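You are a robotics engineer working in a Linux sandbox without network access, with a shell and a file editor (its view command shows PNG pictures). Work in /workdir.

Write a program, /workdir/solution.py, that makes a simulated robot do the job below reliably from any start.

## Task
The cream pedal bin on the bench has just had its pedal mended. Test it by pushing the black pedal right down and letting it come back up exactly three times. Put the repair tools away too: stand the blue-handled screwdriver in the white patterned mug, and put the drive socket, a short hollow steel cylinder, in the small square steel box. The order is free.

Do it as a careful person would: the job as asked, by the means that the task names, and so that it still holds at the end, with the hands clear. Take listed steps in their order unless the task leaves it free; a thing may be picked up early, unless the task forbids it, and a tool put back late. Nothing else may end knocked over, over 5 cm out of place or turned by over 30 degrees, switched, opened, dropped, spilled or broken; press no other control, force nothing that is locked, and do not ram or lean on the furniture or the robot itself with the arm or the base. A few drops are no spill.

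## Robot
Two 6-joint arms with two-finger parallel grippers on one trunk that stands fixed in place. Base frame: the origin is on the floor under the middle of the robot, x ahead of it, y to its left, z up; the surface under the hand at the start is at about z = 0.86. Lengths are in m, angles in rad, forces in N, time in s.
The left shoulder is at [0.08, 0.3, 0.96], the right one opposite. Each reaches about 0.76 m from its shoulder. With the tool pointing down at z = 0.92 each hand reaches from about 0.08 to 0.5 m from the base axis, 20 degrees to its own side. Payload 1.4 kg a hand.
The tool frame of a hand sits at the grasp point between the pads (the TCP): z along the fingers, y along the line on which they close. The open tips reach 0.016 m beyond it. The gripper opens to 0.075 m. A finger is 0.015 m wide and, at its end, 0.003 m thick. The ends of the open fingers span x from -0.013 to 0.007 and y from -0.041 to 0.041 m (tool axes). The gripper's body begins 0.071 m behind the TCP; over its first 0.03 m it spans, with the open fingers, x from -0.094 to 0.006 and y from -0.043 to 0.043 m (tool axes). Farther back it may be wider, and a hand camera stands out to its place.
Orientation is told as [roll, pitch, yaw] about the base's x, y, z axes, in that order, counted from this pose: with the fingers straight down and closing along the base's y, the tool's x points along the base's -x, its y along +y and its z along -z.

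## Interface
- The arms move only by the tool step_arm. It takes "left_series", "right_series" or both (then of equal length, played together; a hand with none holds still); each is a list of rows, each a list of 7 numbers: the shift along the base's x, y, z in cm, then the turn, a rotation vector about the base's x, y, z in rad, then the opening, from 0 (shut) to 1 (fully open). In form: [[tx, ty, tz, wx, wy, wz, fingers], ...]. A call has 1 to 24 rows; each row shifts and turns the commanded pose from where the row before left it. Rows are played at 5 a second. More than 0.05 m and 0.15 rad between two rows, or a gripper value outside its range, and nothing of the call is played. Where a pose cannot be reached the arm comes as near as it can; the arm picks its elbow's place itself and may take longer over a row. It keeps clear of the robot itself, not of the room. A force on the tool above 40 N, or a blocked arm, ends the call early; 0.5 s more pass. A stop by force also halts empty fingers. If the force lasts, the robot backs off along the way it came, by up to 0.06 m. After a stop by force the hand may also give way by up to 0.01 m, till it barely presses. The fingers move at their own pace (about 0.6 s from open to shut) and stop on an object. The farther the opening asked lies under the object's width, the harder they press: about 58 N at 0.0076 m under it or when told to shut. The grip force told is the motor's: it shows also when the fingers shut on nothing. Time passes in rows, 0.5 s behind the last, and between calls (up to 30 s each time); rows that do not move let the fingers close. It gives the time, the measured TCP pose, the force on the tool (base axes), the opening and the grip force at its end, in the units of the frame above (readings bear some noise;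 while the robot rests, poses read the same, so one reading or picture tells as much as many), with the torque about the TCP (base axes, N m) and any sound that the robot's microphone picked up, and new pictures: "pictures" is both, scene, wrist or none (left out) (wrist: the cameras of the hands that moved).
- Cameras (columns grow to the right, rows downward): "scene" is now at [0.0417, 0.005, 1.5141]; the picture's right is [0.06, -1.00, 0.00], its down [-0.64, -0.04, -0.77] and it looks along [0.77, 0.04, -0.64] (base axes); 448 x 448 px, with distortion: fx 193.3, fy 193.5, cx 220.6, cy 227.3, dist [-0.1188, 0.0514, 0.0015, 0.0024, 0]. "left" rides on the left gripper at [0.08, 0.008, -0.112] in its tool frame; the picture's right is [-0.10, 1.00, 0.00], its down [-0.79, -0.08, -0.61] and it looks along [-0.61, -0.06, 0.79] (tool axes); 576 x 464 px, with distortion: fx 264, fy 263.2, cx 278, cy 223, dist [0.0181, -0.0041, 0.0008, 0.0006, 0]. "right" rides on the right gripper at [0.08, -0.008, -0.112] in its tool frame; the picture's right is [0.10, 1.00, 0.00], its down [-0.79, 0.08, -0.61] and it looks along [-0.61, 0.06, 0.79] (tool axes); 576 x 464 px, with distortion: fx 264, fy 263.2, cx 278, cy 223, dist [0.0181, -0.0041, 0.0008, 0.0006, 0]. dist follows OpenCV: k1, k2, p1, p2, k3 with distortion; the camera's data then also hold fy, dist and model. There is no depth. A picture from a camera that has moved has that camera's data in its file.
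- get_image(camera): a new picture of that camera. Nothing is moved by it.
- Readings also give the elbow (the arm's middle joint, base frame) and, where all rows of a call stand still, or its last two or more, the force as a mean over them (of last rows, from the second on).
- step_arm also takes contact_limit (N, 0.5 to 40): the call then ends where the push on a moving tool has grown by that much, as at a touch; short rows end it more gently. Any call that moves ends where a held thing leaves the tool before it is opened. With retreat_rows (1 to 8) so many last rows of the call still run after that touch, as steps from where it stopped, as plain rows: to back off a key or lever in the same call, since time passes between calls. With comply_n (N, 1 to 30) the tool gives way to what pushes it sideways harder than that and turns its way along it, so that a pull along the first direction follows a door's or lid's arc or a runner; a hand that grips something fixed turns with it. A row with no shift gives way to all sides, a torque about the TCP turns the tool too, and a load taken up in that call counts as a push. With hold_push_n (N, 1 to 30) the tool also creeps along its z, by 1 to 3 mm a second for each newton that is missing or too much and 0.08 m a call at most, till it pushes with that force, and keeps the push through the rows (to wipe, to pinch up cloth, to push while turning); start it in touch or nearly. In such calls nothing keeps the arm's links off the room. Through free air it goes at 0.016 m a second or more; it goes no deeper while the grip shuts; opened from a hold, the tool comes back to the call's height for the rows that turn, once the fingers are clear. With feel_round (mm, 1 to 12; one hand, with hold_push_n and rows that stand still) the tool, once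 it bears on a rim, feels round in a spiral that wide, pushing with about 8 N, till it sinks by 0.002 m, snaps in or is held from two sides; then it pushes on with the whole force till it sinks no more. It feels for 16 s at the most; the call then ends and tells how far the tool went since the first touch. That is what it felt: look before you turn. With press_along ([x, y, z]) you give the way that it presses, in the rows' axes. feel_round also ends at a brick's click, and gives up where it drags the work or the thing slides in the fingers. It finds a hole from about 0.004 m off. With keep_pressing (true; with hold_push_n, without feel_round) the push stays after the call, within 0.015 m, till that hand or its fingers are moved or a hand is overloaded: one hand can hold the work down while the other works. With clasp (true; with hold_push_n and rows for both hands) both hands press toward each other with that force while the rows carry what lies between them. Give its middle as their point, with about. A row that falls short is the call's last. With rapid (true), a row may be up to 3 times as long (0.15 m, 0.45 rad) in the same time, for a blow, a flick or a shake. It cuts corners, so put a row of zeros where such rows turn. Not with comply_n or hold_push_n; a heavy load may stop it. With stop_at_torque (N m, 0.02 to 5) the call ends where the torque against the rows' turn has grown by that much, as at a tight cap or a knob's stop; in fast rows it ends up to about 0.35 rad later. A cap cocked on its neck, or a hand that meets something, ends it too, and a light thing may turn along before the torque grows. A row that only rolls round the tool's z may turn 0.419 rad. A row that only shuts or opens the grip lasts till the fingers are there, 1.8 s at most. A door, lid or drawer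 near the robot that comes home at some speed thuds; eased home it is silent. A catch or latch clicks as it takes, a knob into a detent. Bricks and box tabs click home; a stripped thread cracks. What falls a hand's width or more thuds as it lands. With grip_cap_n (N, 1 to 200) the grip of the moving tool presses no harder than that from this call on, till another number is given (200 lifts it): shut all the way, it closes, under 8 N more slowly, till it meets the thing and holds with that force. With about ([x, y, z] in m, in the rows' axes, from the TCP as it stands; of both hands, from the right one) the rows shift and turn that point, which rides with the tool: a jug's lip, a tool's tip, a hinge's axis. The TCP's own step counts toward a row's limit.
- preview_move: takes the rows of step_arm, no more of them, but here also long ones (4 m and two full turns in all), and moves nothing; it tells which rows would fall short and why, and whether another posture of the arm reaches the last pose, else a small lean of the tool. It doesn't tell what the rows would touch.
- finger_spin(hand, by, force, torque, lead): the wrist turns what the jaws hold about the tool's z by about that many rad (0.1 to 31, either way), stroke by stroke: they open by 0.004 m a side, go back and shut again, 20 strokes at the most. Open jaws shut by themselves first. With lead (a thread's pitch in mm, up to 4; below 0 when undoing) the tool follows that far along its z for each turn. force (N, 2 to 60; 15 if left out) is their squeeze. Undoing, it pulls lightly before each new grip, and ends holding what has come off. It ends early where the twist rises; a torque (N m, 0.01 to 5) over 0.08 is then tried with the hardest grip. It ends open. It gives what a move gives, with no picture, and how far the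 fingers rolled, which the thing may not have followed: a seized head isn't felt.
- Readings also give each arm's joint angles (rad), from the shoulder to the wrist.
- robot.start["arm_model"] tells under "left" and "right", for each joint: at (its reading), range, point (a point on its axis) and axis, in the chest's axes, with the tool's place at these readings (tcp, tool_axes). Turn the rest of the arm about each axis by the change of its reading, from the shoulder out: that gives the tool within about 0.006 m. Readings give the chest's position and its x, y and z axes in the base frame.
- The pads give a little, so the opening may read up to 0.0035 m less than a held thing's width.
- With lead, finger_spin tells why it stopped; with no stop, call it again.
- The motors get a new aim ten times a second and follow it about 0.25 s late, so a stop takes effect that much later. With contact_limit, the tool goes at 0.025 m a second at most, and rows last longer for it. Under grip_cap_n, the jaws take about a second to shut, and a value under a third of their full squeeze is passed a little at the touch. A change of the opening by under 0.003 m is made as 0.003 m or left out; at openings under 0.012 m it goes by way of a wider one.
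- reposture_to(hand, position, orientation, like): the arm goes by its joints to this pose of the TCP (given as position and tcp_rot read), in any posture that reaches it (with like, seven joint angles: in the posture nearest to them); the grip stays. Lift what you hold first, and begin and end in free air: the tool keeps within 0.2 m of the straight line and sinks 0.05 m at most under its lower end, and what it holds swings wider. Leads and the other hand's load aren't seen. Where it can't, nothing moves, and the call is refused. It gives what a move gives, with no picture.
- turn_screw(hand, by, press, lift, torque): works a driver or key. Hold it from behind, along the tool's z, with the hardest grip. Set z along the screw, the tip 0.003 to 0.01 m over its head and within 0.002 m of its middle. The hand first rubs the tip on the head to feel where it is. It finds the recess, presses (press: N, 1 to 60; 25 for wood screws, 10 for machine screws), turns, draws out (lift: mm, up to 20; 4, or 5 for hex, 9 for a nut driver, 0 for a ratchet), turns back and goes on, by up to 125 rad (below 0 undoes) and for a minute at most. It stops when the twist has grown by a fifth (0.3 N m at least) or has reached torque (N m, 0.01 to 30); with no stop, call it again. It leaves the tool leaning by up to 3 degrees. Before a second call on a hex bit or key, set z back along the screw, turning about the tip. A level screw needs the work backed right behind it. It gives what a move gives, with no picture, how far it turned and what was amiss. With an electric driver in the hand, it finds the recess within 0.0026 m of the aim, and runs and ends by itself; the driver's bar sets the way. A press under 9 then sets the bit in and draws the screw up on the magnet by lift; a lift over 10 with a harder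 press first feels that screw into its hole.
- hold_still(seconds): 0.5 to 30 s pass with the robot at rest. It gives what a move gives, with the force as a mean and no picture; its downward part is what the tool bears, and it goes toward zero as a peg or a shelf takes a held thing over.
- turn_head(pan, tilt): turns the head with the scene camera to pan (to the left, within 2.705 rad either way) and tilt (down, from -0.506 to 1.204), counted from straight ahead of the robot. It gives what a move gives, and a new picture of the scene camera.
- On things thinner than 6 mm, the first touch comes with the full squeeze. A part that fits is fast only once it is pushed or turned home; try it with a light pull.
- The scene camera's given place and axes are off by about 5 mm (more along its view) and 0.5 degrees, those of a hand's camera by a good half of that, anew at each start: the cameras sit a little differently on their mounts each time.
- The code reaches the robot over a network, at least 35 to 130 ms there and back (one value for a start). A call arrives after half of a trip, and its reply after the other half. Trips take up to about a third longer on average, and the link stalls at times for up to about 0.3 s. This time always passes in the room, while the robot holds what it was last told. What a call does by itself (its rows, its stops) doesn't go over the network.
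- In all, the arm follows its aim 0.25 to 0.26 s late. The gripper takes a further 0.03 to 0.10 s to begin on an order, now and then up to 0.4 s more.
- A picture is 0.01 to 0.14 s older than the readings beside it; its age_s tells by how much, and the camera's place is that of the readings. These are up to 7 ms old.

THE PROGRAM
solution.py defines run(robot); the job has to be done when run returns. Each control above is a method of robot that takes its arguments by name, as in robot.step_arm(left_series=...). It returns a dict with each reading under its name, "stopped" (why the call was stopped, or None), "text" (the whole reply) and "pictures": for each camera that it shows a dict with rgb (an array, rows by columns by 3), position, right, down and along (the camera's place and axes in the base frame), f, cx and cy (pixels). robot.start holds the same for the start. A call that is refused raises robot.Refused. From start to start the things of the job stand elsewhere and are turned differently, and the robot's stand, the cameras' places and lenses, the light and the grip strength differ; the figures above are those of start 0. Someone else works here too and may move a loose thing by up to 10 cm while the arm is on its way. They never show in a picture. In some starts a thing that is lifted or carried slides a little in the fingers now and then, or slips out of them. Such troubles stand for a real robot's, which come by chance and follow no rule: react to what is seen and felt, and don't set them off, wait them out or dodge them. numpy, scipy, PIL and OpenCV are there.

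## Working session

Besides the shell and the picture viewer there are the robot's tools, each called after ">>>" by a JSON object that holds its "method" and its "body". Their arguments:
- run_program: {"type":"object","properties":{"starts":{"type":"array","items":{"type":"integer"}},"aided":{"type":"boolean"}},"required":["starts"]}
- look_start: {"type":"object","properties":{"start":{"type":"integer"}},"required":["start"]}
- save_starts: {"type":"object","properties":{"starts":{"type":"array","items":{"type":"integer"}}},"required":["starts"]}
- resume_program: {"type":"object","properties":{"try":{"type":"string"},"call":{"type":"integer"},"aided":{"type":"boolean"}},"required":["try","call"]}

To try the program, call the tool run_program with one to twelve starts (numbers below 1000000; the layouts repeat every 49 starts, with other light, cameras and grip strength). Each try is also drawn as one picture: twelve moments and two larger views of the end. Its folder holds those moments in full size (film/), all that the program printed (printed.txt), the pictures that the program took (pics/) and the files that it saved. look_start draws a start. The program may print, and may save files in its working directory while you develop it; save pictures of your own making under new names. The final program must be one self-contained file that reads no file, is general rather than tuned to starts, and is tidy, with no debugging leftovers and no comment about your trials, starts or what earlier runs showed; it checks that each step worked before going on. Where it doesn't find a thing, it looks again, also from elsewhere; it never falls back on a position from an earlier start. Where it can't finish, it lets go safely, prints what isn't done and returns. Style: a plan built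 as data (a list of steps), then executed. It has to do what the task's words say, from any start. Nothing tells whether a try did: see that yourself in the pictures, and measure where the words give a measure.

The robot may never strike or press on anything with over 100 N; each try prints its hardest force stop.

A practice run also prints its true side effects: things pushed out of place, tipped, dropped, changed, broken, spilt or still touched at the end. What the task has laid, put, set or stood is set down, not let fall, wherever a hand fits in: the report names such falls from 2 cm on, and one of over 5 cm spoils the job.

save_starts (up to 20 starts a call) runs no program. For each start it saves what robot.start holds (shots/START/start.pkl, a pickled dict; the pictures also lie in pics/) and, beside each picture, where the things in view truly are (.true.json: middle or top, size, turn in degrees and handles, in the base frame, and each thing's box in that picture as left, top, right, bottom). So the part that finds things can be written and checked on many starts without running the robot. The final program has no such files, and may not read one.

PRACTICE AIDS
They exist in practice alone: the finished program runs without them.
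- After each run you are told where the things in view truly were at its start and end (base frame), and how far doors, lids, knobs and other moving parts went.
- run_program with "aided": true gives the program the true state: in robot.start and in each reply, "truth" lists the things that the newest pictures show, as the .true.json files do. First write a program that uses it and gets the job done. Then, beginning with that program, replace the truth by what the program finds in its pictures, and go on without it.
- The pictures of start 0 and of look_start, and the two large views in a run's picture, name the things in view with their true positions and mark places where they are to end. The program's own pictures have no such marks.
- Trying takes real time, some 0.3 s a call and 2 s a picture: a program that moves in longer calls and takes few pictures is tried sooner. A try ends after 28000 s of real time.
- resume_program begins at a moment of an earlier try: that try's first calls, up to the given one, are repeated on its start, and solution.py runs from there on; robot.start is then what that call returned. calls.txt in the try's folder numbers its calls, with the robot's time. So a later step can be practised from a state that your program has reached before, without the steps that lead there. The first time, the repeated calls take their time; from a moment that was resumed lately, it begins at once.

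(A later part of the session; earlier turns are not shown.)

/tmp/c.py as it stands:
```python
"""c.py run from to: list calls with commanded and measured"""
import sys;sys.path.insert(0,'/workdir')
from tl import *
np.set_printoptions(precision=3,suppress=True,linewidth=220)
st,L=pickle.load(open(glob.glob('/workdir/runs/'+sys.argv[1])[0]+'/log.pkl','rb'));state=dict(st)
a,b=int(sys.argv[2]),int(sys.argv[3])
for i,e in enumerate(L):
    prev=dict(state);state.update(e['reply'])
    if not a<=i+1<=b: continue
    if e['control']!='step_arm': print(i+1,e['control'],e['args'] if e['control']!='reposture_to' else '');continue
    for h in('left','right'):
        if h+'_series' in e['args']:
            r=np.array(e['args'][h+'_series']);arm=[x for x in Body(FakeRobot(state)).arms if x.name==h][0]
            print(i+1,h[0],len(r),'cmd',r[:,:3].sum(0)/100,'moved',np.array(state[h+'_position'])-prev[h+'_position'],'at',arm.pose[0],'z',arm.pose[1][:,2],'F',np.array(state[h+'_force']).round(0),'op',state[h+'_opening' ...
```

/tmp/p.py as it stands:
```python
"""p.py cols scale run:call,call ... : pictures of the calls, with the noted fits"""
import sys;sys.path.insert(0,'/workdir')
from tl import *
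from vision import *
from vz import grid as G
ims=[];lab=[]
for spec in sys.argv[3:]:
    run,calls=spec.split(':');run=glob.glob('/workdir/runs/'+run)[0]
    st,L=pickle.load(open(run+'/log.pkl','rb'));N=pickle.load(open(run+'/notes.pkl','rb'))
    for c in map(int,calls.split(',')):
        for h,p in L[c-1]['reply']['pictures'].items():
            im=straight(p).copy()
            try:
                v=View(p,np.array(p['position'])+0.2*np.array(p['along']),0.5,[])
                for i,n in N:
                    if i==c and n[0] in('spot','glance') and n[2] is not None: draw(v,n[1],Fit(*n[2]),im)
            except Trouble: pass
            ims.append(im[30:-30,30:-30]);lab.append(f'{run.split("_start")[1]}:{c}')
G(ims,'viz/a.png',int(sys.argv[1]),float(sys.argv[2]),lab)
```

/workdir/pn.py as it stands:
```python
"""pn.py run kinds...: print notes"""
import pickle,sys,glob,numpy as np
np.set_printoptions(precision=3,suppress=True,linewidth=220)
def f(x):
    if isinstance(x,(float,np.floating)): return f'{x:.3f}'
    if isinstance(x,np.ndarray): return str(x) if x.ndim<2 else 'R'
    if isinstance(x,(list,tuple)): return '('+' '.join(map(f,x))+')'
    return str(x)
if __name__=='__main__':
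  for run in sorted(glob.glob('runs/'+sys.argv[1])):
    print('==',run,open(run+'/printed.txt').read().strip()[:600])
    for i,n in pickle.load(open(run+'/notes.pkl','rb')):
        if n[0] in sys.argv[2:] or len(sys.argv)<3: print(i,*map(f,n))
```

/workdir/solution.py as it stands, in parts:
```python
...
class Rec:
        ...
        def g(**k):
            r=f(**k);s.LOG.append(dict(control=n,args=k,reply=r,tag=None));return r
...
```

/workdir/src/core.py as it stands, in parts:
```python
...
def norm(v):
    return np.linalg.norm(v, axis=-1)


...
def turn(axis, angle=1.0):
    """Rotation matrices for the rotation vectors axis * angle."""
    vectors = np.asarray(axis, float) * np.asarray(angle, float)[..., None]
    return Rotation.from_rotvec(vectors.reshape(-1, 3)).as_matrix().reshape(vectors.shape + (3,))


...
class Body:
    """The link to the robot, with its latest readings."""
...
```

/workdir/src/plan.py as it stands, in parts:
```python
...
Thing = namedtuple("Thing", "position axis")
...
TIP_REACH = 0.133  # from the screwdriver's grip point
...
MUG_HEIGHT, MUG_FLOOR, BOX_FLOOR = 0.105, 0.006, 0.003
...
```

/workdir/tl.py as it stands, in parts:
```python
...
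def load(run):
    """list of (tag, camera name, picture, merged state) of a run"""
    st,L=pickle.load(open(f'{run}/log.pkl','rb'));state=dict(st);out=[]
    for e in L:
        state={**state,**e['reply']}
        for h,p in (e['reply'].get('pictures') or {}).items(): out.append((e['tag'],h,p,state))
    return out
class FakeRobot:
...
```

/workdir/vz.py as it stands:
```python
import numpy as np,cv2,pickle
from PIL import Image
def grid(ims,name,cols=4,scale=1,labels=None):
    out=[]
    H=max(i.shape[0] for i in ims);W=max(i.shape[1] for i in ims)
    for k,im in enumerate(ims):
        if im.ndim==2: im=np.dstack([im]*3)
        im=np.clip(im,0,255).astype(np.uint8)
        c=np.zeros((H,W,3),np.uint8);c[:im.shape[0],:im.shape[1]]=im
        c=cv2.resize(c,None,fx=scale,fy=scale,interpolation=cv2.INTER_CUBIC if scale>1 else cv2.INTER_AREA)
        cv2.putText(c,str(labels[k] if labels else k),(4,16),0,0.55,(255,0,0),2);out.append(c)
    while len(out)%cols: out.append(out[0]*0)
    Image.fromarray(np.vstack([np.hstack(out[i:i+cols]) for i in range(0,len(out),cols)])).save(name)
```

```bash
cd /workdir; export OMP_NUM_THREADS=1 OPENBLAS_NUM_THREADS=1; python /tmp/c.py 029_start996 119 143 | cut -c1-190; python /tmp/p.py 3 0.9 029_start996:112,120,124,126,140,157 2>&1 | tail -3
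```

```text
119 l 2 cmd [0. 0. 0.] moved [ 0.    -0.001  0.   ] at [0.552 0.178 0.886] z [ 0.289 -0.072 -0.955] F [ 3. -1.  1.] op 0.0287  
120 get_image {'camera': 'left'}
121 l 4 cmd [0.   0.   0.05] moved [-0.002  0.001  0.045] at [0.55  0.179 0.932] z [ 0.284 -0.07  -0.956] F [-14.   3.  -5.] op 0.0286  
122 get_image {'camera': 'scene'}
123 l 17 cmd [ 0.155 -0.01   0.105] moved [ 0.155 -0.01   0.1  ] at [0.705 0.169 1.032] z [ 0.887 -0.155 -0.434] F [ 5. -1.  0.] op 0.0278  
124 get_image {'camera': 'left'}
125 l 2 cmd [ 0.003 -0.004  0.   ] moved [ 0.001 -0.003  0.003] at [0.706 0.167 1.035] z [ 0.891 -0.157 -0.426] F [-7.  1. -3.] op 0.0278  
126 get_image {'camera': 'left'}
127 l 14 cmd [0.03  0.011 0.118] moved [0.031 0.008 0.115] at [0.738 0.175 1.15 ] z [ 0.98  -0.186  0.067] F [ 0. -0.  0.] op 0.0278  
128 l 2 cmd [-0.001  0.002 -0.007] moved [ 0.001  0.    -0.007] at [0.739 0.175 1.143] z [ 0.98  -0.185  0.069] F [ 3. -1.  0.] op 0.0278  
129 get_image {'camera': 'scene'}
130 l 4 cmd [-0.006  0.001 -0.029] moved [-0.002  0.001 -0.048] at [0.737 0.176 1.095] z [ 0.982 -0.185  0.041] F [ 9. -2.  0.] op 0.0278  
131 l 4 cmd [-0.006  0.001 -0.029] moved [-0.006  0.002 -0.026] at [0.731 0.178 1.069] z [ 0.982 -0.182  0.046] F [12. -2. -1.] op 0.0278  
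132 l 4 cmd [-0.006  0.001 -0.029] moved [-0.007  0.001 -0.027] at [0.724 0.179 1.042] z [ 0.982 -0.184  0.05 ] F [ 7. -1. -1.] op 0.0278  
133 l 2 cmd [-0.001  0.    -0.006] moved [-0.  0. -0.] at [0.724 0.179 1.041] z [ 0.981 -0.183  0.059] F [ 5. -1. -0.] op 0.0278  
134 l 2 cmd [-0.001  0.    -0.006] moved [-0.003  0.001 -0.008] at [0.721 0.18  1.034] z [ 0.982 -0.182  0.055] F [ 5. -1. -0.] op 0.0278  
135 l 2 cmd [-0.001  0.    -0.006] moved [-0.002  0.    -0.005] at [0.719 0.18  1.029] z [ 0.982 -0.181  0.057] F [ 4. -1. -0.] op 0.0278  
136 l 2 cmd [-0.001  0.    -0.006] moved [-0.001  0.    -0.003] at [0.718 0.18  1.026] z [ 0.981 -0.182  0.062] F [ 6. -2. -0.] op 0.0278  
137 l 2 cmd [-0.001  0.    -0.006] moved [-0.001  0.001 -0.001] at [0.717 0.18  1.025] z [ 0.98  -0.182  0.078] F [ 0. -0. -0.] op 0.0278  
138 l 2 cmd [-0.001  0.    -0.006] moved [-0.001 -0.001  0.   ] at [0.715 0.18  1.025] z [ 0.979 -0.183  0.094] F [-2.  1.  1.] op 0.0278  
139 l 1 cmd [ 0.002 -0.     0.011] moved [0.001 0.001 0.001] at [0.716 0.18  1.026] z [ 0.98  -0.181  0.083] F [-3. -0. -3.] op 0.0278  
140 get_image {'camera': 'left'}
141 hold_still {'seconds': 1.5}
142 l 4 cmd [0.    0.    0.077] moved [0.002 0.001 0.064] at [0.718 0.181 1.09 ] z [ 0.982 -0.183  0.051] F [-2.  0. -2.] op 0.0278  
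143 l 24 cmd [-0.19  -0.013 -0.168] moved [-0.191 -0.013 -0.141] at [0.526 0.168 0.95 ] z [ 0.335 -0.122 -0.934] F [ 3. -1. -0.] op 0.0269  
```

```bash
cd /workdir; export OMP_NUM_THREADS=1 OPENBLAS_NUM_THREADS=1; python /tmp/p.py 3 0.9 029_start996:112,120,126,129,140,155 2>&1 | tail -3; grep -n get_image runs/029_start996/calls.txt | sed -n '38,50p' | tr '\n' ' '
```

```text
126:126 164.8 s get_image 129:129 169.8 s get_image 140:140 180.7 s get_image 153:153 199.9 s get_image 155:155 202.4 s get_image 157:157 205.0 s get_image 170:170 217.1 s get_image 172:172 218.6 s get_image 174:174 223.7 s get_image 177:177 230.5 s get_image 189:189 247.3 s get_image 191:191 249.4 s get_image 193:193 252.6 s get_image 
```

View /workdir/viz/a.png

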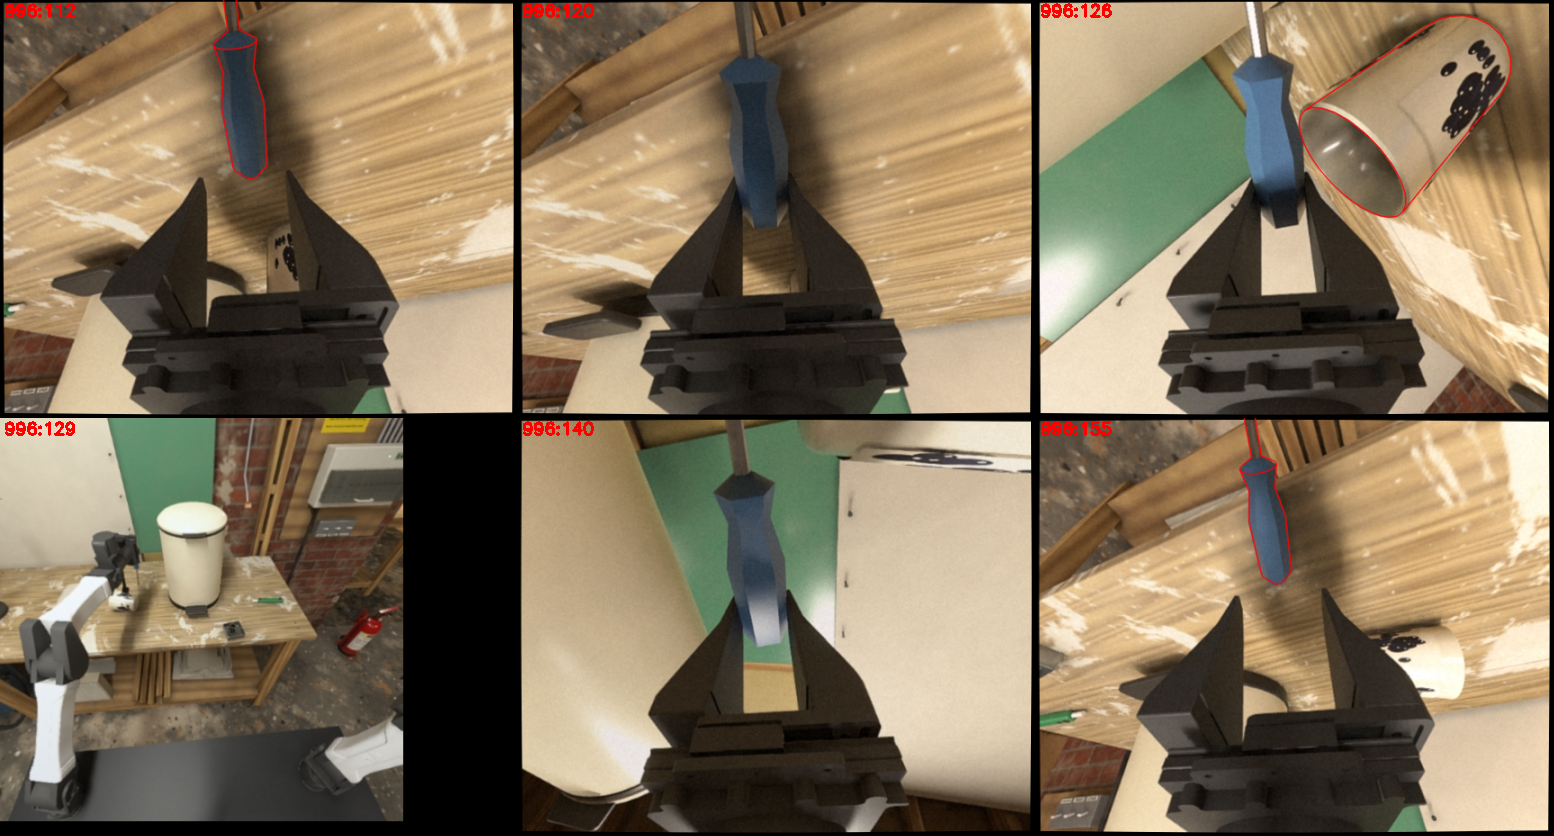

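```bash
cd /workdir; export OMP_NUM_THREADS=1 OPENBLAS_NUM_THREADS=1; cat > /tmp/rt.py <<'E'
import sys;sys.path.insert(0,'/workdir')
from tl import *
np.set_printoptions(precision=3,suppress=True,linewidth=200)
for run in sorted(glob.glob('runs/029*')+glob.glob('runs/026*')):
    st,L=pickle.load(open(run+'/log.pkl','rb'));N=pickle.load(open(run+'/notes.pkl','rb'));S=[dict(st)]
    for e in L: S.append({**S[-1],**e['reply']})
    for k,(i,n) in enumerate(N):
        if n[0]=='grasp': hold=Thing(*n[5])
        if n[0]=='spot' and n[1]=='mug' and n[2]: mug=n[2][1]+MUG_HEIGHT*n[2][2][:,2]
        if n[0]=='choice' and n[1]=='mug':
            h=n[2][1];a=Body(FakeRobot(S[i])).arms[h=='right'];p,R=a.pose;T=[]
            for r in [[0]*7]+L[i]['args'][h+'_series']:
                p=p+np.array(r[:3])/100;R=turn(r[3:6])@R;t=p+R@(hold.position+TIP_REACH*hold.axis)-mug;T.append([norm(t[:2])-0.043,t[2]])
            T=np.array(T);g=T.max(1);print(run[5:],'rim z %.3f'%mug[2],'start',T[0],'closest',T[g.argmin()],'end',T[-1])
E
python /tmp/rt.py
```

```text
026_start0 rim z 0.980 start [0.128 0.032] closest [0.009 0.018] end [-0.028  0.023]
026_start13 rim z 0.971 start [0.124 0.038] closest [-0.035  0.024] end [-0.035  0.024]
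026_start26 rim z 0.977 start [ 0.168 -0.012] closest [-0.036  0.038] end [-0.036  0.038]
026_start27 rim z 0.972 start [0.129 0.039] closest [-0.017  0.019] end [-0.037  0.02 ]
026_start6 rim z 0.973 start [ 0.147 -0.033] closest [-0.034  0.021] end [-0.034  0.021]
026_start7 rim z 0.962 start [0.123 0.053] closest [-0.034  0.036] end [-0.034  0.036]
026_start8 rim z 0.972 start [0.149 0.039] closest [-0.033  0.013] end [-0.033  0.013]
029_start1008 rim z 0.986 start [0.107 0.015] closest [0.003 0.015] end [-0.038  0.021]
029_start1013 rim z 0.970 start [0.159 0.059] closest [-0.036  0.024] end [-0.036  0.024]
029_start1024 rim z 0.969 start [ 0.147 -0.019] closest [-0.031  0.032] end [-0.031  0.032]
029_start1026 rim z 0.995 start [0.133 0.034] closest [0.011 0.013] end [-0.034  0.027]
029_start982 rim z 0.968 start [ 0.154 -0.027] closest [-0.033  0.025] end [-0.033  0.025]
029_start985 rim z 0.968 start [0.131 0.037] closest [-0.039  0.026] end [-0.039  0.026]
029_start996 rim z 0.996 start [0.098 0.01 ] closest [0.008 0.018] end [-0.038  0.027]
029_start999 rim z 0.965 start [0.108 0.037] closest [-0.032  0.033] end [-0.032  0.033]
```

```bash
cd /workdir; export OMP_NUM_THREADS=1 OPENBLAS_NUM_THREADS=1; for s in 1008 1026 999; do python pn.py 029_start$s blue bare | tail -2; done; python pn.py 029_start982 spot choice | sed -n '5,14p'; python pn.py 029_start1026 spot choice glance | grep -a socket | head -24
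```

```text
123 bare 0.000
126 blue 0.018
190 bare 0.000
193 blue 0.025
155 bare 0.000
158 blue 0.083
8 spot socket (0.526 [ 0.534 -0.103  0.863] R 0)
22 choice box (2.486 right [ 0.693 -0.166  0.879] R)
24 spot box (0.359 [ 0.702 -0.159  0.844] R 0)
26 spot box None
28 choice relay (4.658 right [ 0.532 -0.107  0.876] R)
43 choice socket (3.184 right [ 0.535 -0.105  0.884] R)
45 spot socket (0.542 [ 0.539 -0.102  0.864] R 0)
47 spot socket (0.530 [ 0.541 -0.101  0.863] R 0)
63 choice box (5.013 right [ 0.699 -0.16   0.878] R)
65 spot box (0.308 [ 0.704 -0.159  0.844] R 0)
== runs/029_start1026 put the socket in the box: the hand's camera does not see the socket
put the socket in the box: the hand's camera does not see the socket
4 glance socket (0.444 [0.496 0.079 0.875] R 0)
5 glance socket (0.427 [0.497 0.079 0.875] R 0)
5 choice socket (2.357 right [0.493 0.079 0.884] R)
7 spot socket (0.376 [0.502 0.072 0.883] R 0)
9 spot socket None
13 glance socket None
15 glance socket None
17 glance socket None
19 spot socket (0.501 [0.538 0.037 0.86 ] R 1)
19 choice socket (3.671 right [0.537 0.033 0.884] R)
22 spot socket (0.628 [0.508 0.083 0.875] R 0)
23 choice socket (5.420 right [0.505 0.082 0.884] R)
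25 spot socket (0.427 [0.502 0.072 0.882] R 0)
27 spot socket None
32 glance socket None
34 glance socket None
36 glance socket None
38 spot socket (0.500 [0.538 0.036 0.86 ] R 1)
38 choice socket (3.670 right [0.537 0.033 0.884] R)
41 spot socket (0.623 [0.508 0.082 0.876] R 0)
42 choice socket (4.923 right [0.504 0.082 0.884] R)
44 spot socket (0.457 [0.499 0.072 0.882] R 0)
```

```bash
cd /workdir && ls && wc -l src/*.py && cat src/core.py
```

```text
__pycache__
bench0.pkl
build.py
cam.py
dev.py
dump.py
dump2.py
es.py
extra
gmask.pkl
gt.py
kin.py
map0.pkl
mkmap.py
mkmap2.py
pics
pn.py
rec.py
reg.py
runs
sheet.py
shots
sm.py
solution.py
src
start0
tl.py
tr.py
viz
vz.py
  342 src/core.py
  433 src/job.py
  210 src/plan.py
  299 src/vision.py
 1284 total
"""Put the socket and the screwdriver away, then test the bin's pedal three times.

The head camera finds the things roughly. The hand's camera then places each one
relative to the fingers, by fitting its known outline. Heights are found by touch.
PLAN, at the end of the file, lists the steps.
"""
from collections import namedtuple
from itertools import product

import cv2
import numpy as np
from scipy.spatial.transform import Rotation

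NOTES = []  # dev
def note(*a): NOTES.append((len(REC.LOG), a))  # dev
# ---------------------------------------------------------------- geometry

TABLE = 0.86
X, Y, Z = np.eye(3)
FINGERS_DOWN = np.diag([-1.0, 1.0, -1.0])

# An obstacle, as an upright cylinder. Where something may stick out of it, only the
# share `trust` of a sideways gap counts.
Post = namedtuple("Post", "x y radius top trust", defaults=[1.0])


class Trouble(Exception):
    """A step did not come out as expected."""


def norm(v):
    return np.linalg.norm(v, axis=-1)


def unit(v):
    return v / (norm(v)[..., None] + 1e-12)


def level(angle):
    """Horizontal unit vectors with these headings."""
    angle = np.asarray(angle, float)
    return np.stack([np.cos(angle), np.sin(angle), 0 * angle], -1)


def heading(v):
    return np.arctan2(v[..., 1], v[..., 0])


def turn(axis, angle=1.0):
    """Rotation matrices for the rotation vectors axis * angle."""
    vectors = np.asarray(axis, float) * np.asarray(angle, float)[..., None]
    return Rotation.from_rotvec(vectors.reshape(-1, 3)).as_matrix().reshape(vectors.shape + (3,))


def turn_between(first, second):
    """The rotation vector that takes one orientation to the other."""
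    return Rotation.from_matrix(second @ first.T).as_rotvec()


def leaning(azimuth, tilt, roll=0.0):
    """Tool orientation with the fingers tilted from straight down toward an azimuth."""
    return turn(Z, azimuth) @ turn(-Y, tilt) @ FINGERS_DOWN @ turn(Z, roll)


def grid(*ranges):
    """All combinations of the given values, one array for each range."""
    return [a.ravel() for a in np.meshgrid(*ranges, indexing="ij")]


def gap_to(posts, centres, radii):
    """Least distance from spheres to the posts."""
    gap = np.full(centres.shape[:-2], 1.0)
    for post in posts:
        side = (np.hypot(centres[..., 0] - post.x, centres[..., 1] - post.y) - post.radius - radii) * post.trust
        gap = np.minimum(gap, np.maximum(side, centres[..., 2] - post.top - radii).min(-1))
    return gap


# ---------------------------------------------------------------- the arms

SHOULDER_PLACE = np.array([0.06, 0.3, 0.96])
SHOULDER, UPPER_ARM, WRIST, HAND, HAND_OFFSET = 0.02, 0.264, 0.074, 0.1663, 0.044
FOREARM, FOREARM_BEND = np.hypot(0.245, 0.06), np.arctan2(0.06, 0.245)
JOINT_LOW = np.array([-2.583, -1.536, 0.035, -1.536, 0.035, -2.06])
JOINT_HIGH = np.array([3.019, 2.06, 3.054, 1.536, 3.107, 2.06])
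LEAST_BEND = 0.3  # with a straighter elbow the arm no longer follows its command
STIFFNESS = np.array([80.0, 80.0, 80.0, 10.0, 10.0, 10.0])  # N m / rad
ARM_LAG, WRIST_LAG = 0.165, 0.075  # rad; a joint that lags by 0.2 counts as blocked
PUSH = 18.5  # N
FULL_OPENING, EMPTY = 0.075, 0.012
FINGERTIP = np.array([0.0, 0.0, 0.015])
HAND_CAMERA = np.array([0.08, 0.0, -0.112])

# Spheres (x, y, z, radius) in the tool frame; a finger's y counts from its pad.
FINGER_SPHERES = np.array([[-0.002, 0.0, 0.009, 0.007], [-0.005, 0.002, -0.018, 0.009],
                           [-0.006, 0.008, -0.04, 0.012], [-0.03, 0.008, -0.045, 0.012],
                           [-0.005, 0.02, -0.06, 0.013], [-0.045, 0.02, -0.06, 0.013]])
BODY_SPHERES = np.array([[x, y, -0.09, 0.025] for x, y in product((-0.016, -0.044, -0.072), (-0.022, 0.022))]
                        + [[-0.044, 0, -0.125, 0.036], [-0.044, 0, -0.166, 0.04],
                           [0.035, 0, -0.12, 0.016], [*HAND_CAMERA, 0.02]])
NO_LOAD = np.zeros((0, 4))


class Arm:
    """Kinematics of one arm, and its moves. `aim` mirrors the commanded pose."""

    def __init__(self, body, name):
        self.body, self.name = body, name
        self.side = 1.0 if name == "left" else -1.0
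        self.base = SHOULDER_PLACE * [1, self.side, 1]
        self.aim = self.pose
        self.grip = min(self.opening / FULL_OPENING, 1.0)
        self.load = NO_LOAD
        self.in_step = True

    @property
    def pose(self):
        state = self.body.state
        turned = Rotation.from_euler("xyz", state[self.name + "_tcp_rot"]).as_matrix()
        return np.array(state[self.name + "_position"]), turned @ FINGERS_DOWN

    @property
    def opening(self):
        return self.body.state[self.name + "_opening"]

    @property
    def lowest_tip(self):
        position, orientation = self.pose
        return position[2] + min(orientation[2] @ corner for corner in product(
            (-0.008, 0.006), (-self.opening / 2, self.opening / 2), (0.016,)))

    def azimuth(self, point):
        return heading(point - self.base)

    def forward(self, q):
        """Tool position and orientation, and the places of elbow and wrist."""
        q = np.asarray(q, float)
        out = level(-self.side * q[..., 0])
        across = np.cross(Z, out)

        def along(angle):
            return np.sin(angle)[..., None] * out + np.cos(angle)[..., None] * Z

        pitch = q[..., 1] + q[..., 2] + q[..., 3]
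        elbow = self.base + SHOULDER * out + UPPER_ARM * along(q[..., 1])
        wrist = elbow + FOREARM * along(q[..., 1] + q[..., 2] - FOREARM_BEND)
        yaw, roll = self.side * (q[..., 4:5] - np.pi / 2), -self.side * q[..., 5:6]
        z = np.cos(yaw) * along(pitch) + np.sin(yaw) * across
        y = np.cos(yaw) * across - np.sin(yaw) * along(pitch)
        x = along(pitch + np.pi / 2)
        x, y = np.cos(roll) * x + np.sin(roll) * y, np.cos(roll) * y - np.sin(roll) * x
        position = wrist + WRIST * along(pitch) + HAND * z + HAND_OFFSET * x
        return position, np.stack([x, y, z], -1), elbow, wrist

    def inverse(self, position, orientation):
        """Joint angles, and how far they stay from their limits (below 0: out of reach)."""
        x, z = orientation[..., 0], orientation[..., 2]
        centre = position - HAND * z - HAND_OFFSET * x - self.base
        out = level(heading(centre))
        across = np.cross(Z, out)
        yaw = np.arcsin(np.clip((z * across).sum(-1), -1, 1))
        pitch = (np.arctan2((z * out).sum(-1), z[..., 2]) + np.pi / 2) % (2 * np.pi) - np.pi / 2
        sin, cos = np.sin(pitch), np.cos(pitch)
        far, high = (centre * out).sum(-1) - SHOULDER - WRIST * sin, centre[..., 2] - WRIST * cos
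        fold = (far ** 2 + high ** 2 - UPPER_ARM ** 2 - FOREARM ** 2) / (2 * UPPER_ARM * FOREARM)
        bend = np.arccos(np.clip(fold, -1, 1))
        lift = np.arctan2(far, high) - np.arctan2(FOREARM * np.sin(bend), UPPER_ARM + FOREARM * np.cos(bend))
        ahead = sin[..., None] * out + cos[..., None] * Z
        x0 = cos[..., None] * out - sin[..., None] * Z
        y0 = np.cos(yaw)[..., None] * across - np.sin(yaw)[..., None] * ahead
        roll = np.arctan2((x * y0).sum(-1), (x * x0).sum(-1))
        q = np.stack([-self.side * heading(centre), lift, bend + FOREARM_BEND, pitch - lift - bend - FOREARM_BEND,
                      np.pi / 2 + self.side * yaw, -self.side * roll], -1)
        room = np.minimum(q - JOINT_LOW, JOINT_HIGH - q).min(-1)
        return q, np.minimum(room, np.where(fold < 1, bend, 1 - fold) - LEAST_BEND)

    def torques(self, q, force):
        """Joint torques that make the fingertips push with this force."""
        nudged = np.asarray(q)[..., None, :] + 1e-4 * np.vstack([np.zeros(6), np.eye(6)])
        position, orientation, _, _ = self.forward(nudged)
        tips = position + orientation @ FINGERTIP
        return ((tips[..., 1:, :] - tips[..., :1, :]) @ force) / 1e-4

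    def clearance(self, q, posts, opening=None, load=None, at_work=False):
        """Least gap to the bench and the posts. At work, fingers and load may touch the bench."""
        position, orientation, elbow, wrist = self.forward(q)
        finger = FINGER_SPHERES + [0, (self.grip * FULL_OPENING if opening is None else opening) / 2, 0, 0]
        spheres = np.vstack([BODY_SPHERES, finger, finger * [1, -1, 1, 1], self.load if load is None else load])
        hand = position[..., None, :] + spheres[:, :3] @ np.swapaxes(orientation, -1, -2)
        centres = np.concatenate([np.stack([elbow, (elbow + wrist) / 2, wrist], -2), hand], -2)
        radii = np.r_[0.05, 0.04, 0.04, spheres[:, 3]]
        height = (centres[..., 2] - TABLE - radii)[..., :3 + len(BODY_SPHERES) if at_work else None]
        return np.minimum(gap_to(posts, centres, radii), height.min(-1))

    def rows(self, poses):
        """step_arm rows that lead from the commanded pose through the given ones."""
        poses = [self.aim] + list(poses)
        return [[*map(float, (b[0] - a[0]) * 100), *map(float, turn_between(a[1], b[1])), float(self.grip)]
                for a, b in zip(poses, poses[1:])]

    def play(self, poses):
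        self.body.play({self: poses})

    def straight(self, position, orientation=None, step=0.03):
        """Poses along a straight line from the commanded pose."""
        start, turned = self.aim
        swing = np.zeros(3) if orientation is None else turn_between(turned, orientation)
        count = int(max(norm(position - start) / step, norm(swing) / 0.12)) + 1
        return [(start + (position - start) * k, turn(swing, k) @ turned) for k in np.arange(1, count + 1) / count]

    def swing(self, corners, step=0.045):
        """Poses along straight joint moves from the commanded pose through the corners."""
        corners = [self.inverse(*self.aim)[0], *corners]
        fine = np.vstack([np.linspace(a, b, 80) for a, b in zip(corners, corners[1:])])
        position, orientation, _, _ = self.forward(fine)
        turned = Rotation.from_matrix(orientation[1:] @ np.swapaxes(orientation[:-1], 1, 2)).magnitude()
        effort = np.r_[0, np.cumsum(np.maximum(norm(np.diff(position, axis=0)) / step, turned / (3 * step)))]
        marks = np.linspace(0, effort[-1], int(effort[-1]) + 2)[1:]
        q = np.stack([np.interp(marks, effort, angles) for angles in fine.T], -1)
        return list(zip(*self.forward(q)[:2]))

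    def route(self, goal, posts):
        """Corners of a short joint path that keeps clear, and low while something is held."""
        start = self.inverse(*self.aim)[0]
        random = np.random.default_rng(0)
        spread = random.random((400, 1, 1)) * [0.3, 0.6, 0.6, 0.6, 0.2, 0.3]
        vias = start + (goal - start) * np.array([[0.2], [0.8]]) + spread * random.normal(size=(400, 2, 6))
        corners = np.concatenate([np.tile(start, (400, 1, 1)), vias.clip(JOINT_LOW + 0.05, JOINT_HIGH - 0.05),
                                  np.tile(goal, (400, 1, 1))], 1)
        corners[0, 1:3] = start + (goal - start) * np.array([[0.2], [0.8]])
        paths = np.concatenate([np.linspace(corners[:, k], corners[:, k + 1], n, axis=1)
                                for k, n in enumerate((6, 14, 6))], 1)
        gaps = self.clearance(paths, posts)
        position, orientation, _, _ = self.forward(paths)
        travelled = norm(np.diff(position, axis=1)).cumsum(1)
        ends = np.minimum(gaps[:, :1] + 0.3 * travelled, gaps[:, -1:] + 0.3 * (travelled[:, -1:] - travelled))
        squeeze = np.maximum(np.minimum(ends, 0.04) - gaps[:, 1:], 0).max(1)
        astray = (norm(self.inverse(position, orientation)[0] - paths) > 0.01).any(1) | (position[..., 0] < 0).any(1)
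        cost = norm(np.diff(paths, axis=1)).sum(1) + 2 * travelled[:, -1] + 150 * squeeze + 100 * astray
        cost += 10 * position[..., 2].mean(1) * bool(len(self.load))
        best = cost.argmin()
        if gaps[best].min() < min(gaps[0, 0], gaps[0, -1], 0.015) - 0.008:
            raise Trouble(f"the {self.name} arm finds no clear way")
        return corners[best, 1:]

    def travel(self, position, orientation, posts):
        """Go through free air to a pose, and come to rest there."""
        goal, room = self.inverse(position, orientation)
        if room < 0:
            raise Trouble(f"the {self.name} arm cannot reach there")
        self.get_in_step()
        poses = self.swing(self.route(goal, posts), 0.035 if len(self.load) else 0.045)
        self.play(poses + poses[-1:])

    def move(self, position, orientation=None, step=0.03):
        self.play(self.straight(position, orientation, step))

    def glide(self, position, orientation, step=0.02):
        """Go straight to a pose nearby. The joints are soft, so the command keeps its lead over the reading."""
        poses = self.straight(position + self.aim[0] - self.pose[0], orientation, step)
        self.play(poses + poses[-1:])

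    def settle(self, position, across):
        """Shift the command until the reading lies on the line through a position along `across`."""
        for _ in range(2):
            error = np.cross(across, np.cross(position - self.pose[0], across))
            if norm(error) > 0.003:
                self.move(self.aim[0] + error * min(1.0, 0.015 / norm(error)))

    def lower(self, goal, down, early, late):
        """Go down until the tool stops following, and ease off. It may meet something from `early` before
        the goal on, and goes no farther than `late` beyond it. Gives whether it has met something."""
        lost = 0.0
        while (left := (goal - self.pose[0]) @ down) > -late:
            stride = 0.006 if lost else np.clip(left - 0.6 * early, 0.006, 0.03)
            self.move(self.aim[0] + stride * down, step=max(stride / 3.9, 0.0035))
            missed = stride - left + (goal - self.pose[0]) @ down
            stuck, lost = lost > 0, lost + missed if missed > 0.4 * stride else 0.0
            note("lower", stride, missed, (goal - self.pose[0]) @ down)  # dev
            if stuck and lost > 0.009:
                self.move(self.aim[0] - (lost - 0.003) * down)
                if left > early:
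                    raise Trouble(f"the {self.name} hand is stopped {left:.3f} m too high")
                return True
        return False

    def bear_down(self, depth, effort):
        """From a touch, push something down by a depth and keep it there, in one call. The command leads the joints
        by what they give. The push leans outward to spare the wrist, which may lag far only while the call lasts."""
        position, orientation = self.pose
        rows = np.arange(1, 25)
        depths = depth * np.interp(rows, [0, 5, 10, 16], [0, 0.1, 0.4, 1])
        way = self.inverse(position - depths[:, None] * Z, orientation)[0]
        gives = self.torques(way, 0.27 * level(-self.side * way[0, 0]) - Z) / STIFFNESS  # rad for each newton
        force = effort * min(PUSH, ARM_LAG / np.abs(gives[-1, :3]).max())
        held = min(0.4 * force, WRIST_LAG / np.abs(gives[-1, 3:]).max())
        forces = np.interp(rows, [0, 5, 16, 19, 24], [0, 0.65 * force, force, force, held])
        note("stroke", force, held, way[0], force * gives[-1])  # dev
        self.play(list(zip(*self.forward(way + forces[:, None] * gives)[:2])))

        self.grip = opening / FULL_OPENING
        self.play([self.aim] * 2)

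    def get_in_step(self):
        """After a stop the commanded pose is known only roughly; in free air, set it anew."""
        if not self.in_step:
            position, orientation = self.pose
            angles = Rotation.from_matrix(orientation @ FINGERS_DOWN).as_euler("xyz")
            self.body.call("reposture_to", hand=self.name, position=position.tolist(), orientation=angles.tolist())
            self.aim, self.in_step = (position, orientation), True


class Body:
    """The link to the robot, with its latest readings."""

    def __init__(self, robot):
        self.robot, self.state, self.sounds = robot, dict(robot.start), ""
        self.arms = [Arm(self, "left"), Arm(self, "right")]

    def call(self, control, **arguments):
        try:
            reply = getattr(self.robot, control)(**arguments)
        except self.robot.Refused as refusal:
            raise Trouble(f"{control} was refused: {refusal}") from None
        self.state.update(reply)
        self.sounds += str(reply.get("heard") or "")
        return reply

    def play(self, moves):
        """Lead each of the given arms through its list of poses, all at once."""
        for first in range(0, max(map(len, moves.values())), 24):
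            count = min(24, max(map(len, moves.values())) - first)
            parts = {arm: (poses + poses[-1:] * (first + count))[first:first + count] for arm, poses in moves.items()}
            reply = self.call("step_arm", **{arm.name + "_series": arm.rows(poses) for arm, poses in parts.items()})
            for arm, poses in parts.items():
                arm.aim = arm.pose if reply["stopped"] else poses[-1]
                arm.in_step &= not reply["stopped"]
            if reply["stopped"]:
                raise Trouble(reply["stopped"])
            if any(len(arm.load) and arm.opening < EMPTY for arm in self.arms):
                raise Trouble("the tool has slipped out of the fingers")
```

```bash
cd /workdir && cat src/plan.py
```

```text
from core import *  # dev

# ---------------------------------------------------------------- choosing poses

# position: the socket's middle, the screwdriver's grip point, the middle of the pedal's top, the foot
# of mug and box. axis: the socket's own, toward the screwdriver's tip, from the bin to its pedal.
Thing = namedtuple("Thing", "position axis")
Choice = namedtuple("Choice", "cost arm position orientation")

HOME_OF = {"socket": "box", "screwdriver": "mug"}
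TIP_REACH = 0.133  # from the screwdriver's grip point
GRIP_PLACES = {"socket": [0.0], "screwdriver": [-0.015, -0.003, 0.009, 0.043]}
MUG_HEIGHT, MUG_FLOOR, BOX_FLOOR = 0.105, 0.006, 0.003
BIN_SETBACK, PEDAL_TRAVEL = 0.15, 0.026
HOVER, WORK_OPENING = 0.09, 0.05


def standing(thing):
    return abs(thing.axis[2]) > 0.7


def spheres_of(name, thing):
    """Spheres that cover a tool."""
    stations = {"socket": [(0, 0.018)],
                "screwdriver": [(-0.025, 0.015), (0, 0.015), (0.03, 0.014), (0.06, 0.01), (0.095, 0.005),
                                (TIP_REACH - 0.004, 0.004)]}[name]
    return np.array([[*(thing.position + along * thing.axis), radius] for along, radius in stations])


def posts_of(things, without=()):
    """The things on the bench as obstacles. The mug's handle may point any way."""
    posts = []
    for name, thing in things.items():
        x, y, z = thing.position
        if name == "pedal":
            posts.append(Post(*(thing.position - BIN_SETBACK * thing.axis)[:2], 0.125, TABLE + 0.39))
        if name in without:
            continue
        if name == "pedal":
            posts += [Post(*(thing.position + k * np.cross(Z, thing.axis))[:2], 0.026, z) for k in (-0.023, 0, 0.023)]
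        elif name == "mug":
            posts.append(Post(x, y, 0.043, TABLE + MUG_HEIGHT, 0.5))
        elif name == "box":
            posts.append(Post(x, y, 0.04, TABLE + 0.025, 0.8))
        else:
            posts += [Post(x, y, radius, z + radius) for x, y, z, radius in spheres_of(name, thing)]
    return posts


def in_hand(thing, position, orientation):
    """A thing as seen from a tool pose."""
    return Thing((thing.position - position) @ orientation, thing.axis @ orientation)


def way_out(orientation):
    """The direction in which a hand backs away from the bench: up and along its fingers."""
    return unit(Z - orientation[..., 2])


def reach_cost(arm, waypoints, orientations, posts, opening=WORK_OPENING, load=NO_LOAD):
    """How cramped the arm is at the worst waypoint, for each orientation; inf where it will not do."""
    q, room = arm.inverse(np.stack(np.broadcast_arrays(*waypoints)), orientations)
    room, gap = room.min(0), np.full(len(orientations), -1.0)
    reached = room > 0.03
    gap[reached] = arm.clearance(q[:, reached], posts, opening, load, at_work=True).min(0)
    twist = 0.5 * np.abs(q[0, :, 4] - np.pi / 2) + 0.1 * np.abs(q[0, :, 5])
    return np.where(gap > 0, 8 * np.maximum(0.22 - room, 0) + np.interp(gap, [0, 0.012, 0.03], [5, 1.4, 0]) + twist, np.inf)


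def cheapest(arm, costs, positions, orientations):
    best = np.argmin(costs)
    return Choice(costs[best], arm, np.broadcast_to(positions, (len(costs), 3))[best], orientations[best])


def best_of(choices):
    return min(choices, key=lambda choice: choice.cost)


def grasp_orientations(headings, pitches, banks):
    """Tool x toward the heading, banked about that line, pitched about the closing line."""
    return turn(Z, headings + np.pi) @ turn(X, banks) @ turn(-Y, pitches) @ FINGERS_DOWN


def grasp_points(positions, orientations):
    """Where the TCP goes: it lies a little off the middle of the pads. A leaning hand takes hold nearer its
    tips, which keeps its camera off the bench."""
    return positions + (0.0055 + 0.014 * (1 + orientations[..., 2:, 2])) * Z + orientations[..., 0] * [0.005, 0.005, 0]


def grasp_cost(arm, positions, orientations, posts):
    points = grasp_points(positions, orientations)
    waypoints = [points, points + HOVER * way_out(orientations), points + 0.05 * Z]
    bank, tilt = orientations[:, 2, 1], 1 + orientations[:, 2, 2]
    return reach_cost(arm, waypoints, orientations, posts) + 15 * bank ** 2 + 2 * tilt


def into_box(arm, hold, orientation, things):
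    """The tool pose that sets the socket, held at this orientation, on the floor of the box."""
    box = things["box"]
    spins, tilts = grid(np.arange(0, 2 * np.pi, 0.15), [0, -0.15, 0.15, -0.3, 0.3])
    orientations = turn(Z, spins) @ orientation @ turn(Y, tilts)
    positions = box.position + (BOX_FLOOR + 0.015) * Z - orientations @ hold.position
    costs = reach_cost(arm, [positions, positions + HOVER * way_out(orientations), positions + 0.05 * Z],
                       orientations, posts_of(things, ("socket", "box")), 0.04)
    diagonal = np.cos(4 * (heading(orientations[..., 1]) - heading(box.axis)))
    return cheapest(arm, costs + 6 * np.abs(tilts) + 0.1 * diagonal, positions, orientations)


def into_mug(arm, hold, _, things):
    """The tool pose that stands the screwdriver on its tip in the mug. The tip has to be on the camera's side."""
    if hold.axis[0] < 0:
        return Choice(np.inf, arm, None, None)
    mug = things["mug"]
    out = level(arm.azimuth(mug.position))
    spins, leans, shifts = grid(np.arange(0, 2 * np.pi, 0.1), np.linspace(-0.3, 0.3, 7), [0.004, 0.014])
    upright = Rotation.align_vectors([-Z], [hold.axis])[0].as_matrix()
    orientations = turn(np.cross(Z, out), leans) @ turn(Z, spins) @ upright
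    down = orientations @ hold.axis
    tips = mug.position + (MUG_FLOOR + 0.05) * Z - shifts[:, None] * out + 0.05 * down
    positions = tips - orientations @ (hold.position + TIP_REACH * hold.axis)
    waypoints = [positions, positions - 0.06 * down, positions - 0.125 * down, positions - 0.06 * orientations[..., 2]]
    costs = reach_cost(arm, waypoints, orientations, posts_of(things, ("screwdriver",)))
    return cheapest(arm, costs + 25 * leans ** 2 + 60 * shifts, positions, orientations)


INTO = {"socket": into_box, "screwdriver": into_mug}


def choose_grasp(arms, name, things, detour):
    """The best grasp, and whether the tool can go straight home from it. A grasp that only serves
    to set the tool down elsewhere costs a detour more."""
    thing, posts, choices = things[name], posts_of(things, (name,)), []
    if standing(thing):
        groups = [(np.arange(0, 2 * np.pi, 0.15), pitch, 0.0) for pitch in np.arange(0.0, 1.0, 0.07)]
    else:
        groups = [(heading(thing.axis) + flip, pitch, np.linspace(-0.6, 0.6, 13))
                  for flip, pitch in product((0, np.pi), np.arange(-0.45, 0.95, 0.15))]
    for arm, group, along in product(arms, groups, GRIP_PLACES[name]):
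        orientations, centre = grasp_orientations(*grid(*group)), thing.position + along * thing.axis
        grasp = cheapest(arm, grasp_cost(arm, centre, orientations, posts) + 30 * abs(along),
                         grasp_points(centre, orientations), orientations)
        if np.isfinite(grasp.cost):
            home = INTO[name](arm, in_hand(thing, grasp.position, grasp.orientation), grasp.orientation, things)
            choices += [(grasp._replace(cost=grasp.cost + home.cost + 40 * grasp.orientation[2, 1] ** 2), True),
                        (grasp._replace(cost=grasp.cost + detour), False)]
    if not choices:
        raise Trouble(f"no hand can grasp the {name}")
    return min(choices, key=lambda choice: choice[0].cost)


def choose_relay(arms, arm, name, hold, orientation, things, edge):
    """Where to set a tool down so that it can be taken again and brought home: on the strip between the pedal
    and the edge of the bench, which lies `edge` in front of it, and sideways no farther out than tool and home."""
    thing, home, pedal = things[name], things[HOME_OF[name]], things["pedal"]
    taker, across = min(arms, key=lambda other: norm(home.position - other.base)), np.cross(Z, pedal.axis)
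    bounds = (np.array([thing.position, home.position, pedal.position]) - pedal.position) @ across
    sides, forths, spins = grid(np.linspace(bounds.min(), bounds.max(), 9), np.linspace(0.03, edge - 0.065, 6),
                                np.arange(0, 2 * np.pi, 0.2))
    spots = pedal.position + sides[:, None] * across + forths[:, None] * pedal.axis
    spots[:, 2] = thing.position[2]
    orientations = turn(Z, spins) @ orientation
    positions, posts = spots - orientations @ hold.position, posts_of(things, (name,))
    costs = reach_cost(arm, [positions, positions + HOVER * way_out(orientations), positions + 0.05 * Z],
                       orientations, posts, load=spheres_of(name, hold))
    free, retakes = np.isfinite(costs), []
    if standing(thing):
        headings, options = taker.azimuth(spots[free]) + np.pi, product((0.2, 0.5, 0.8), [0.0])
    else:
        headings = heading(orientations[free] @ hold.axis)
        options = product(np.arange(-0.45, 0.35, 0.15), (0, -0.15, 0.15, -0.3, 0.3))
    for pitch, bank in options:
        model = grasp_orientations(0.0, pitch, 0.0)
        held = in_hand(Thing(0 * X, Z if standing(thing) else X), grasp_points(0 * X, model), model)
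        onward = INTO[name](taker, held, model, things).cost
        retakes.append(grasp_cost(taker, spots[free], grasp_orientations(headings, pitch, bank), posts)
                       + 40 * bank ** 2 + min(onward, 10))
    costs[free] += np.minimum(np.min(retakes, 0), 20)
    return cheapest(arm, costs + 3 * norm(spots - thing.position), positions, orientations)


def choose_press(arms, things):
    """The tool pose on the pedal that lets a soft arm push hardest while keeping clear of the bin."""
    pedal, choices = things["pedal"], []
    for arm in arms:
        azimuth = arm.azimuth(pedal.position)
        swerves, tilts, rolls = grid(np.linspace(-0.4, 0.4, 5), np.arange(0.3, 1.3, 0.04), [-1.6, -1.3, 1.3, 1.6])
        orientations = leaning(azimuth + swerves, tilts, rolls)
        positions = pedal.position + 0.005 * pedal.axis + 0.004 * Z - orientations @ FINGERTIP
        waypoints = [positions, positions + HOVER * way_out(orientations), positions - (PEDAL_TRAVEL + 0.005) * Z]
        costs = reach_cost(arm, waypoints, orientations, posts_of(things, ("pedal",)), 0.0)
        lags = np.abs(arm.torques(arm.inverse(positions, orientations)[0], -Z) / STIFFNESS)
        costs += 400 * lags[:, :3].max(1) + 100 * lags[:, 3:].max(1)
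        choices.append(cheapest(arm, costs, positions, orientations))
    return best_of(choices)


def choose_view(arm, point, posts, distance, steepness, near=None):
    """A pose from which the hand's camera has a clear sight of a point, looking down at about that slope."""
    swerves, tilts, rolls, sides, farther = grid(np.linspace(-0.9, 0.9, 7), np.arange(0.1, 1.3, 0.15),
                                                 np.linspace(-1.2, 1.2, 5), [-0.6, 0, 0.6], [1.0, 1.3, 1.7])
    orientations = leaning(arm.azimuth(point) + swerves, tilts, rolls)
    sights = (orientations @ unit(np.stack([0 * sides - 0.38, sides, 0 * sides + 1], -1))[..., None])[..., 0]
    positions = point - (distance * farther)[:, None] * sights - orientations @ HAND_CAMERA
    q, room = arm.inverse(positions, orientations)
    gap = arm.clearance(q, posts)
    costs = 4 * np.abs(np.arcsin(-sights[:, 2]) - steepness) + 2 * farther + 0.3 * np.abs(q[:, 5])
    costs += 0.5 * np.abs(q[:, 4] - np.pi / 2) + 60 * np.maximum(0.05 - gap, 0) + (9 if len(arm.load) else -1) * (sides == 0)
    if near is not None:
        costs += 8 * norm(positions - near.position) + norm(q - arm.inverse(near.position, near.orientation)[0])
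    return cheapest(arm, np.where((room > 0.1) & (gap > 0.025), costs, np.inf), positions, orientations)
```

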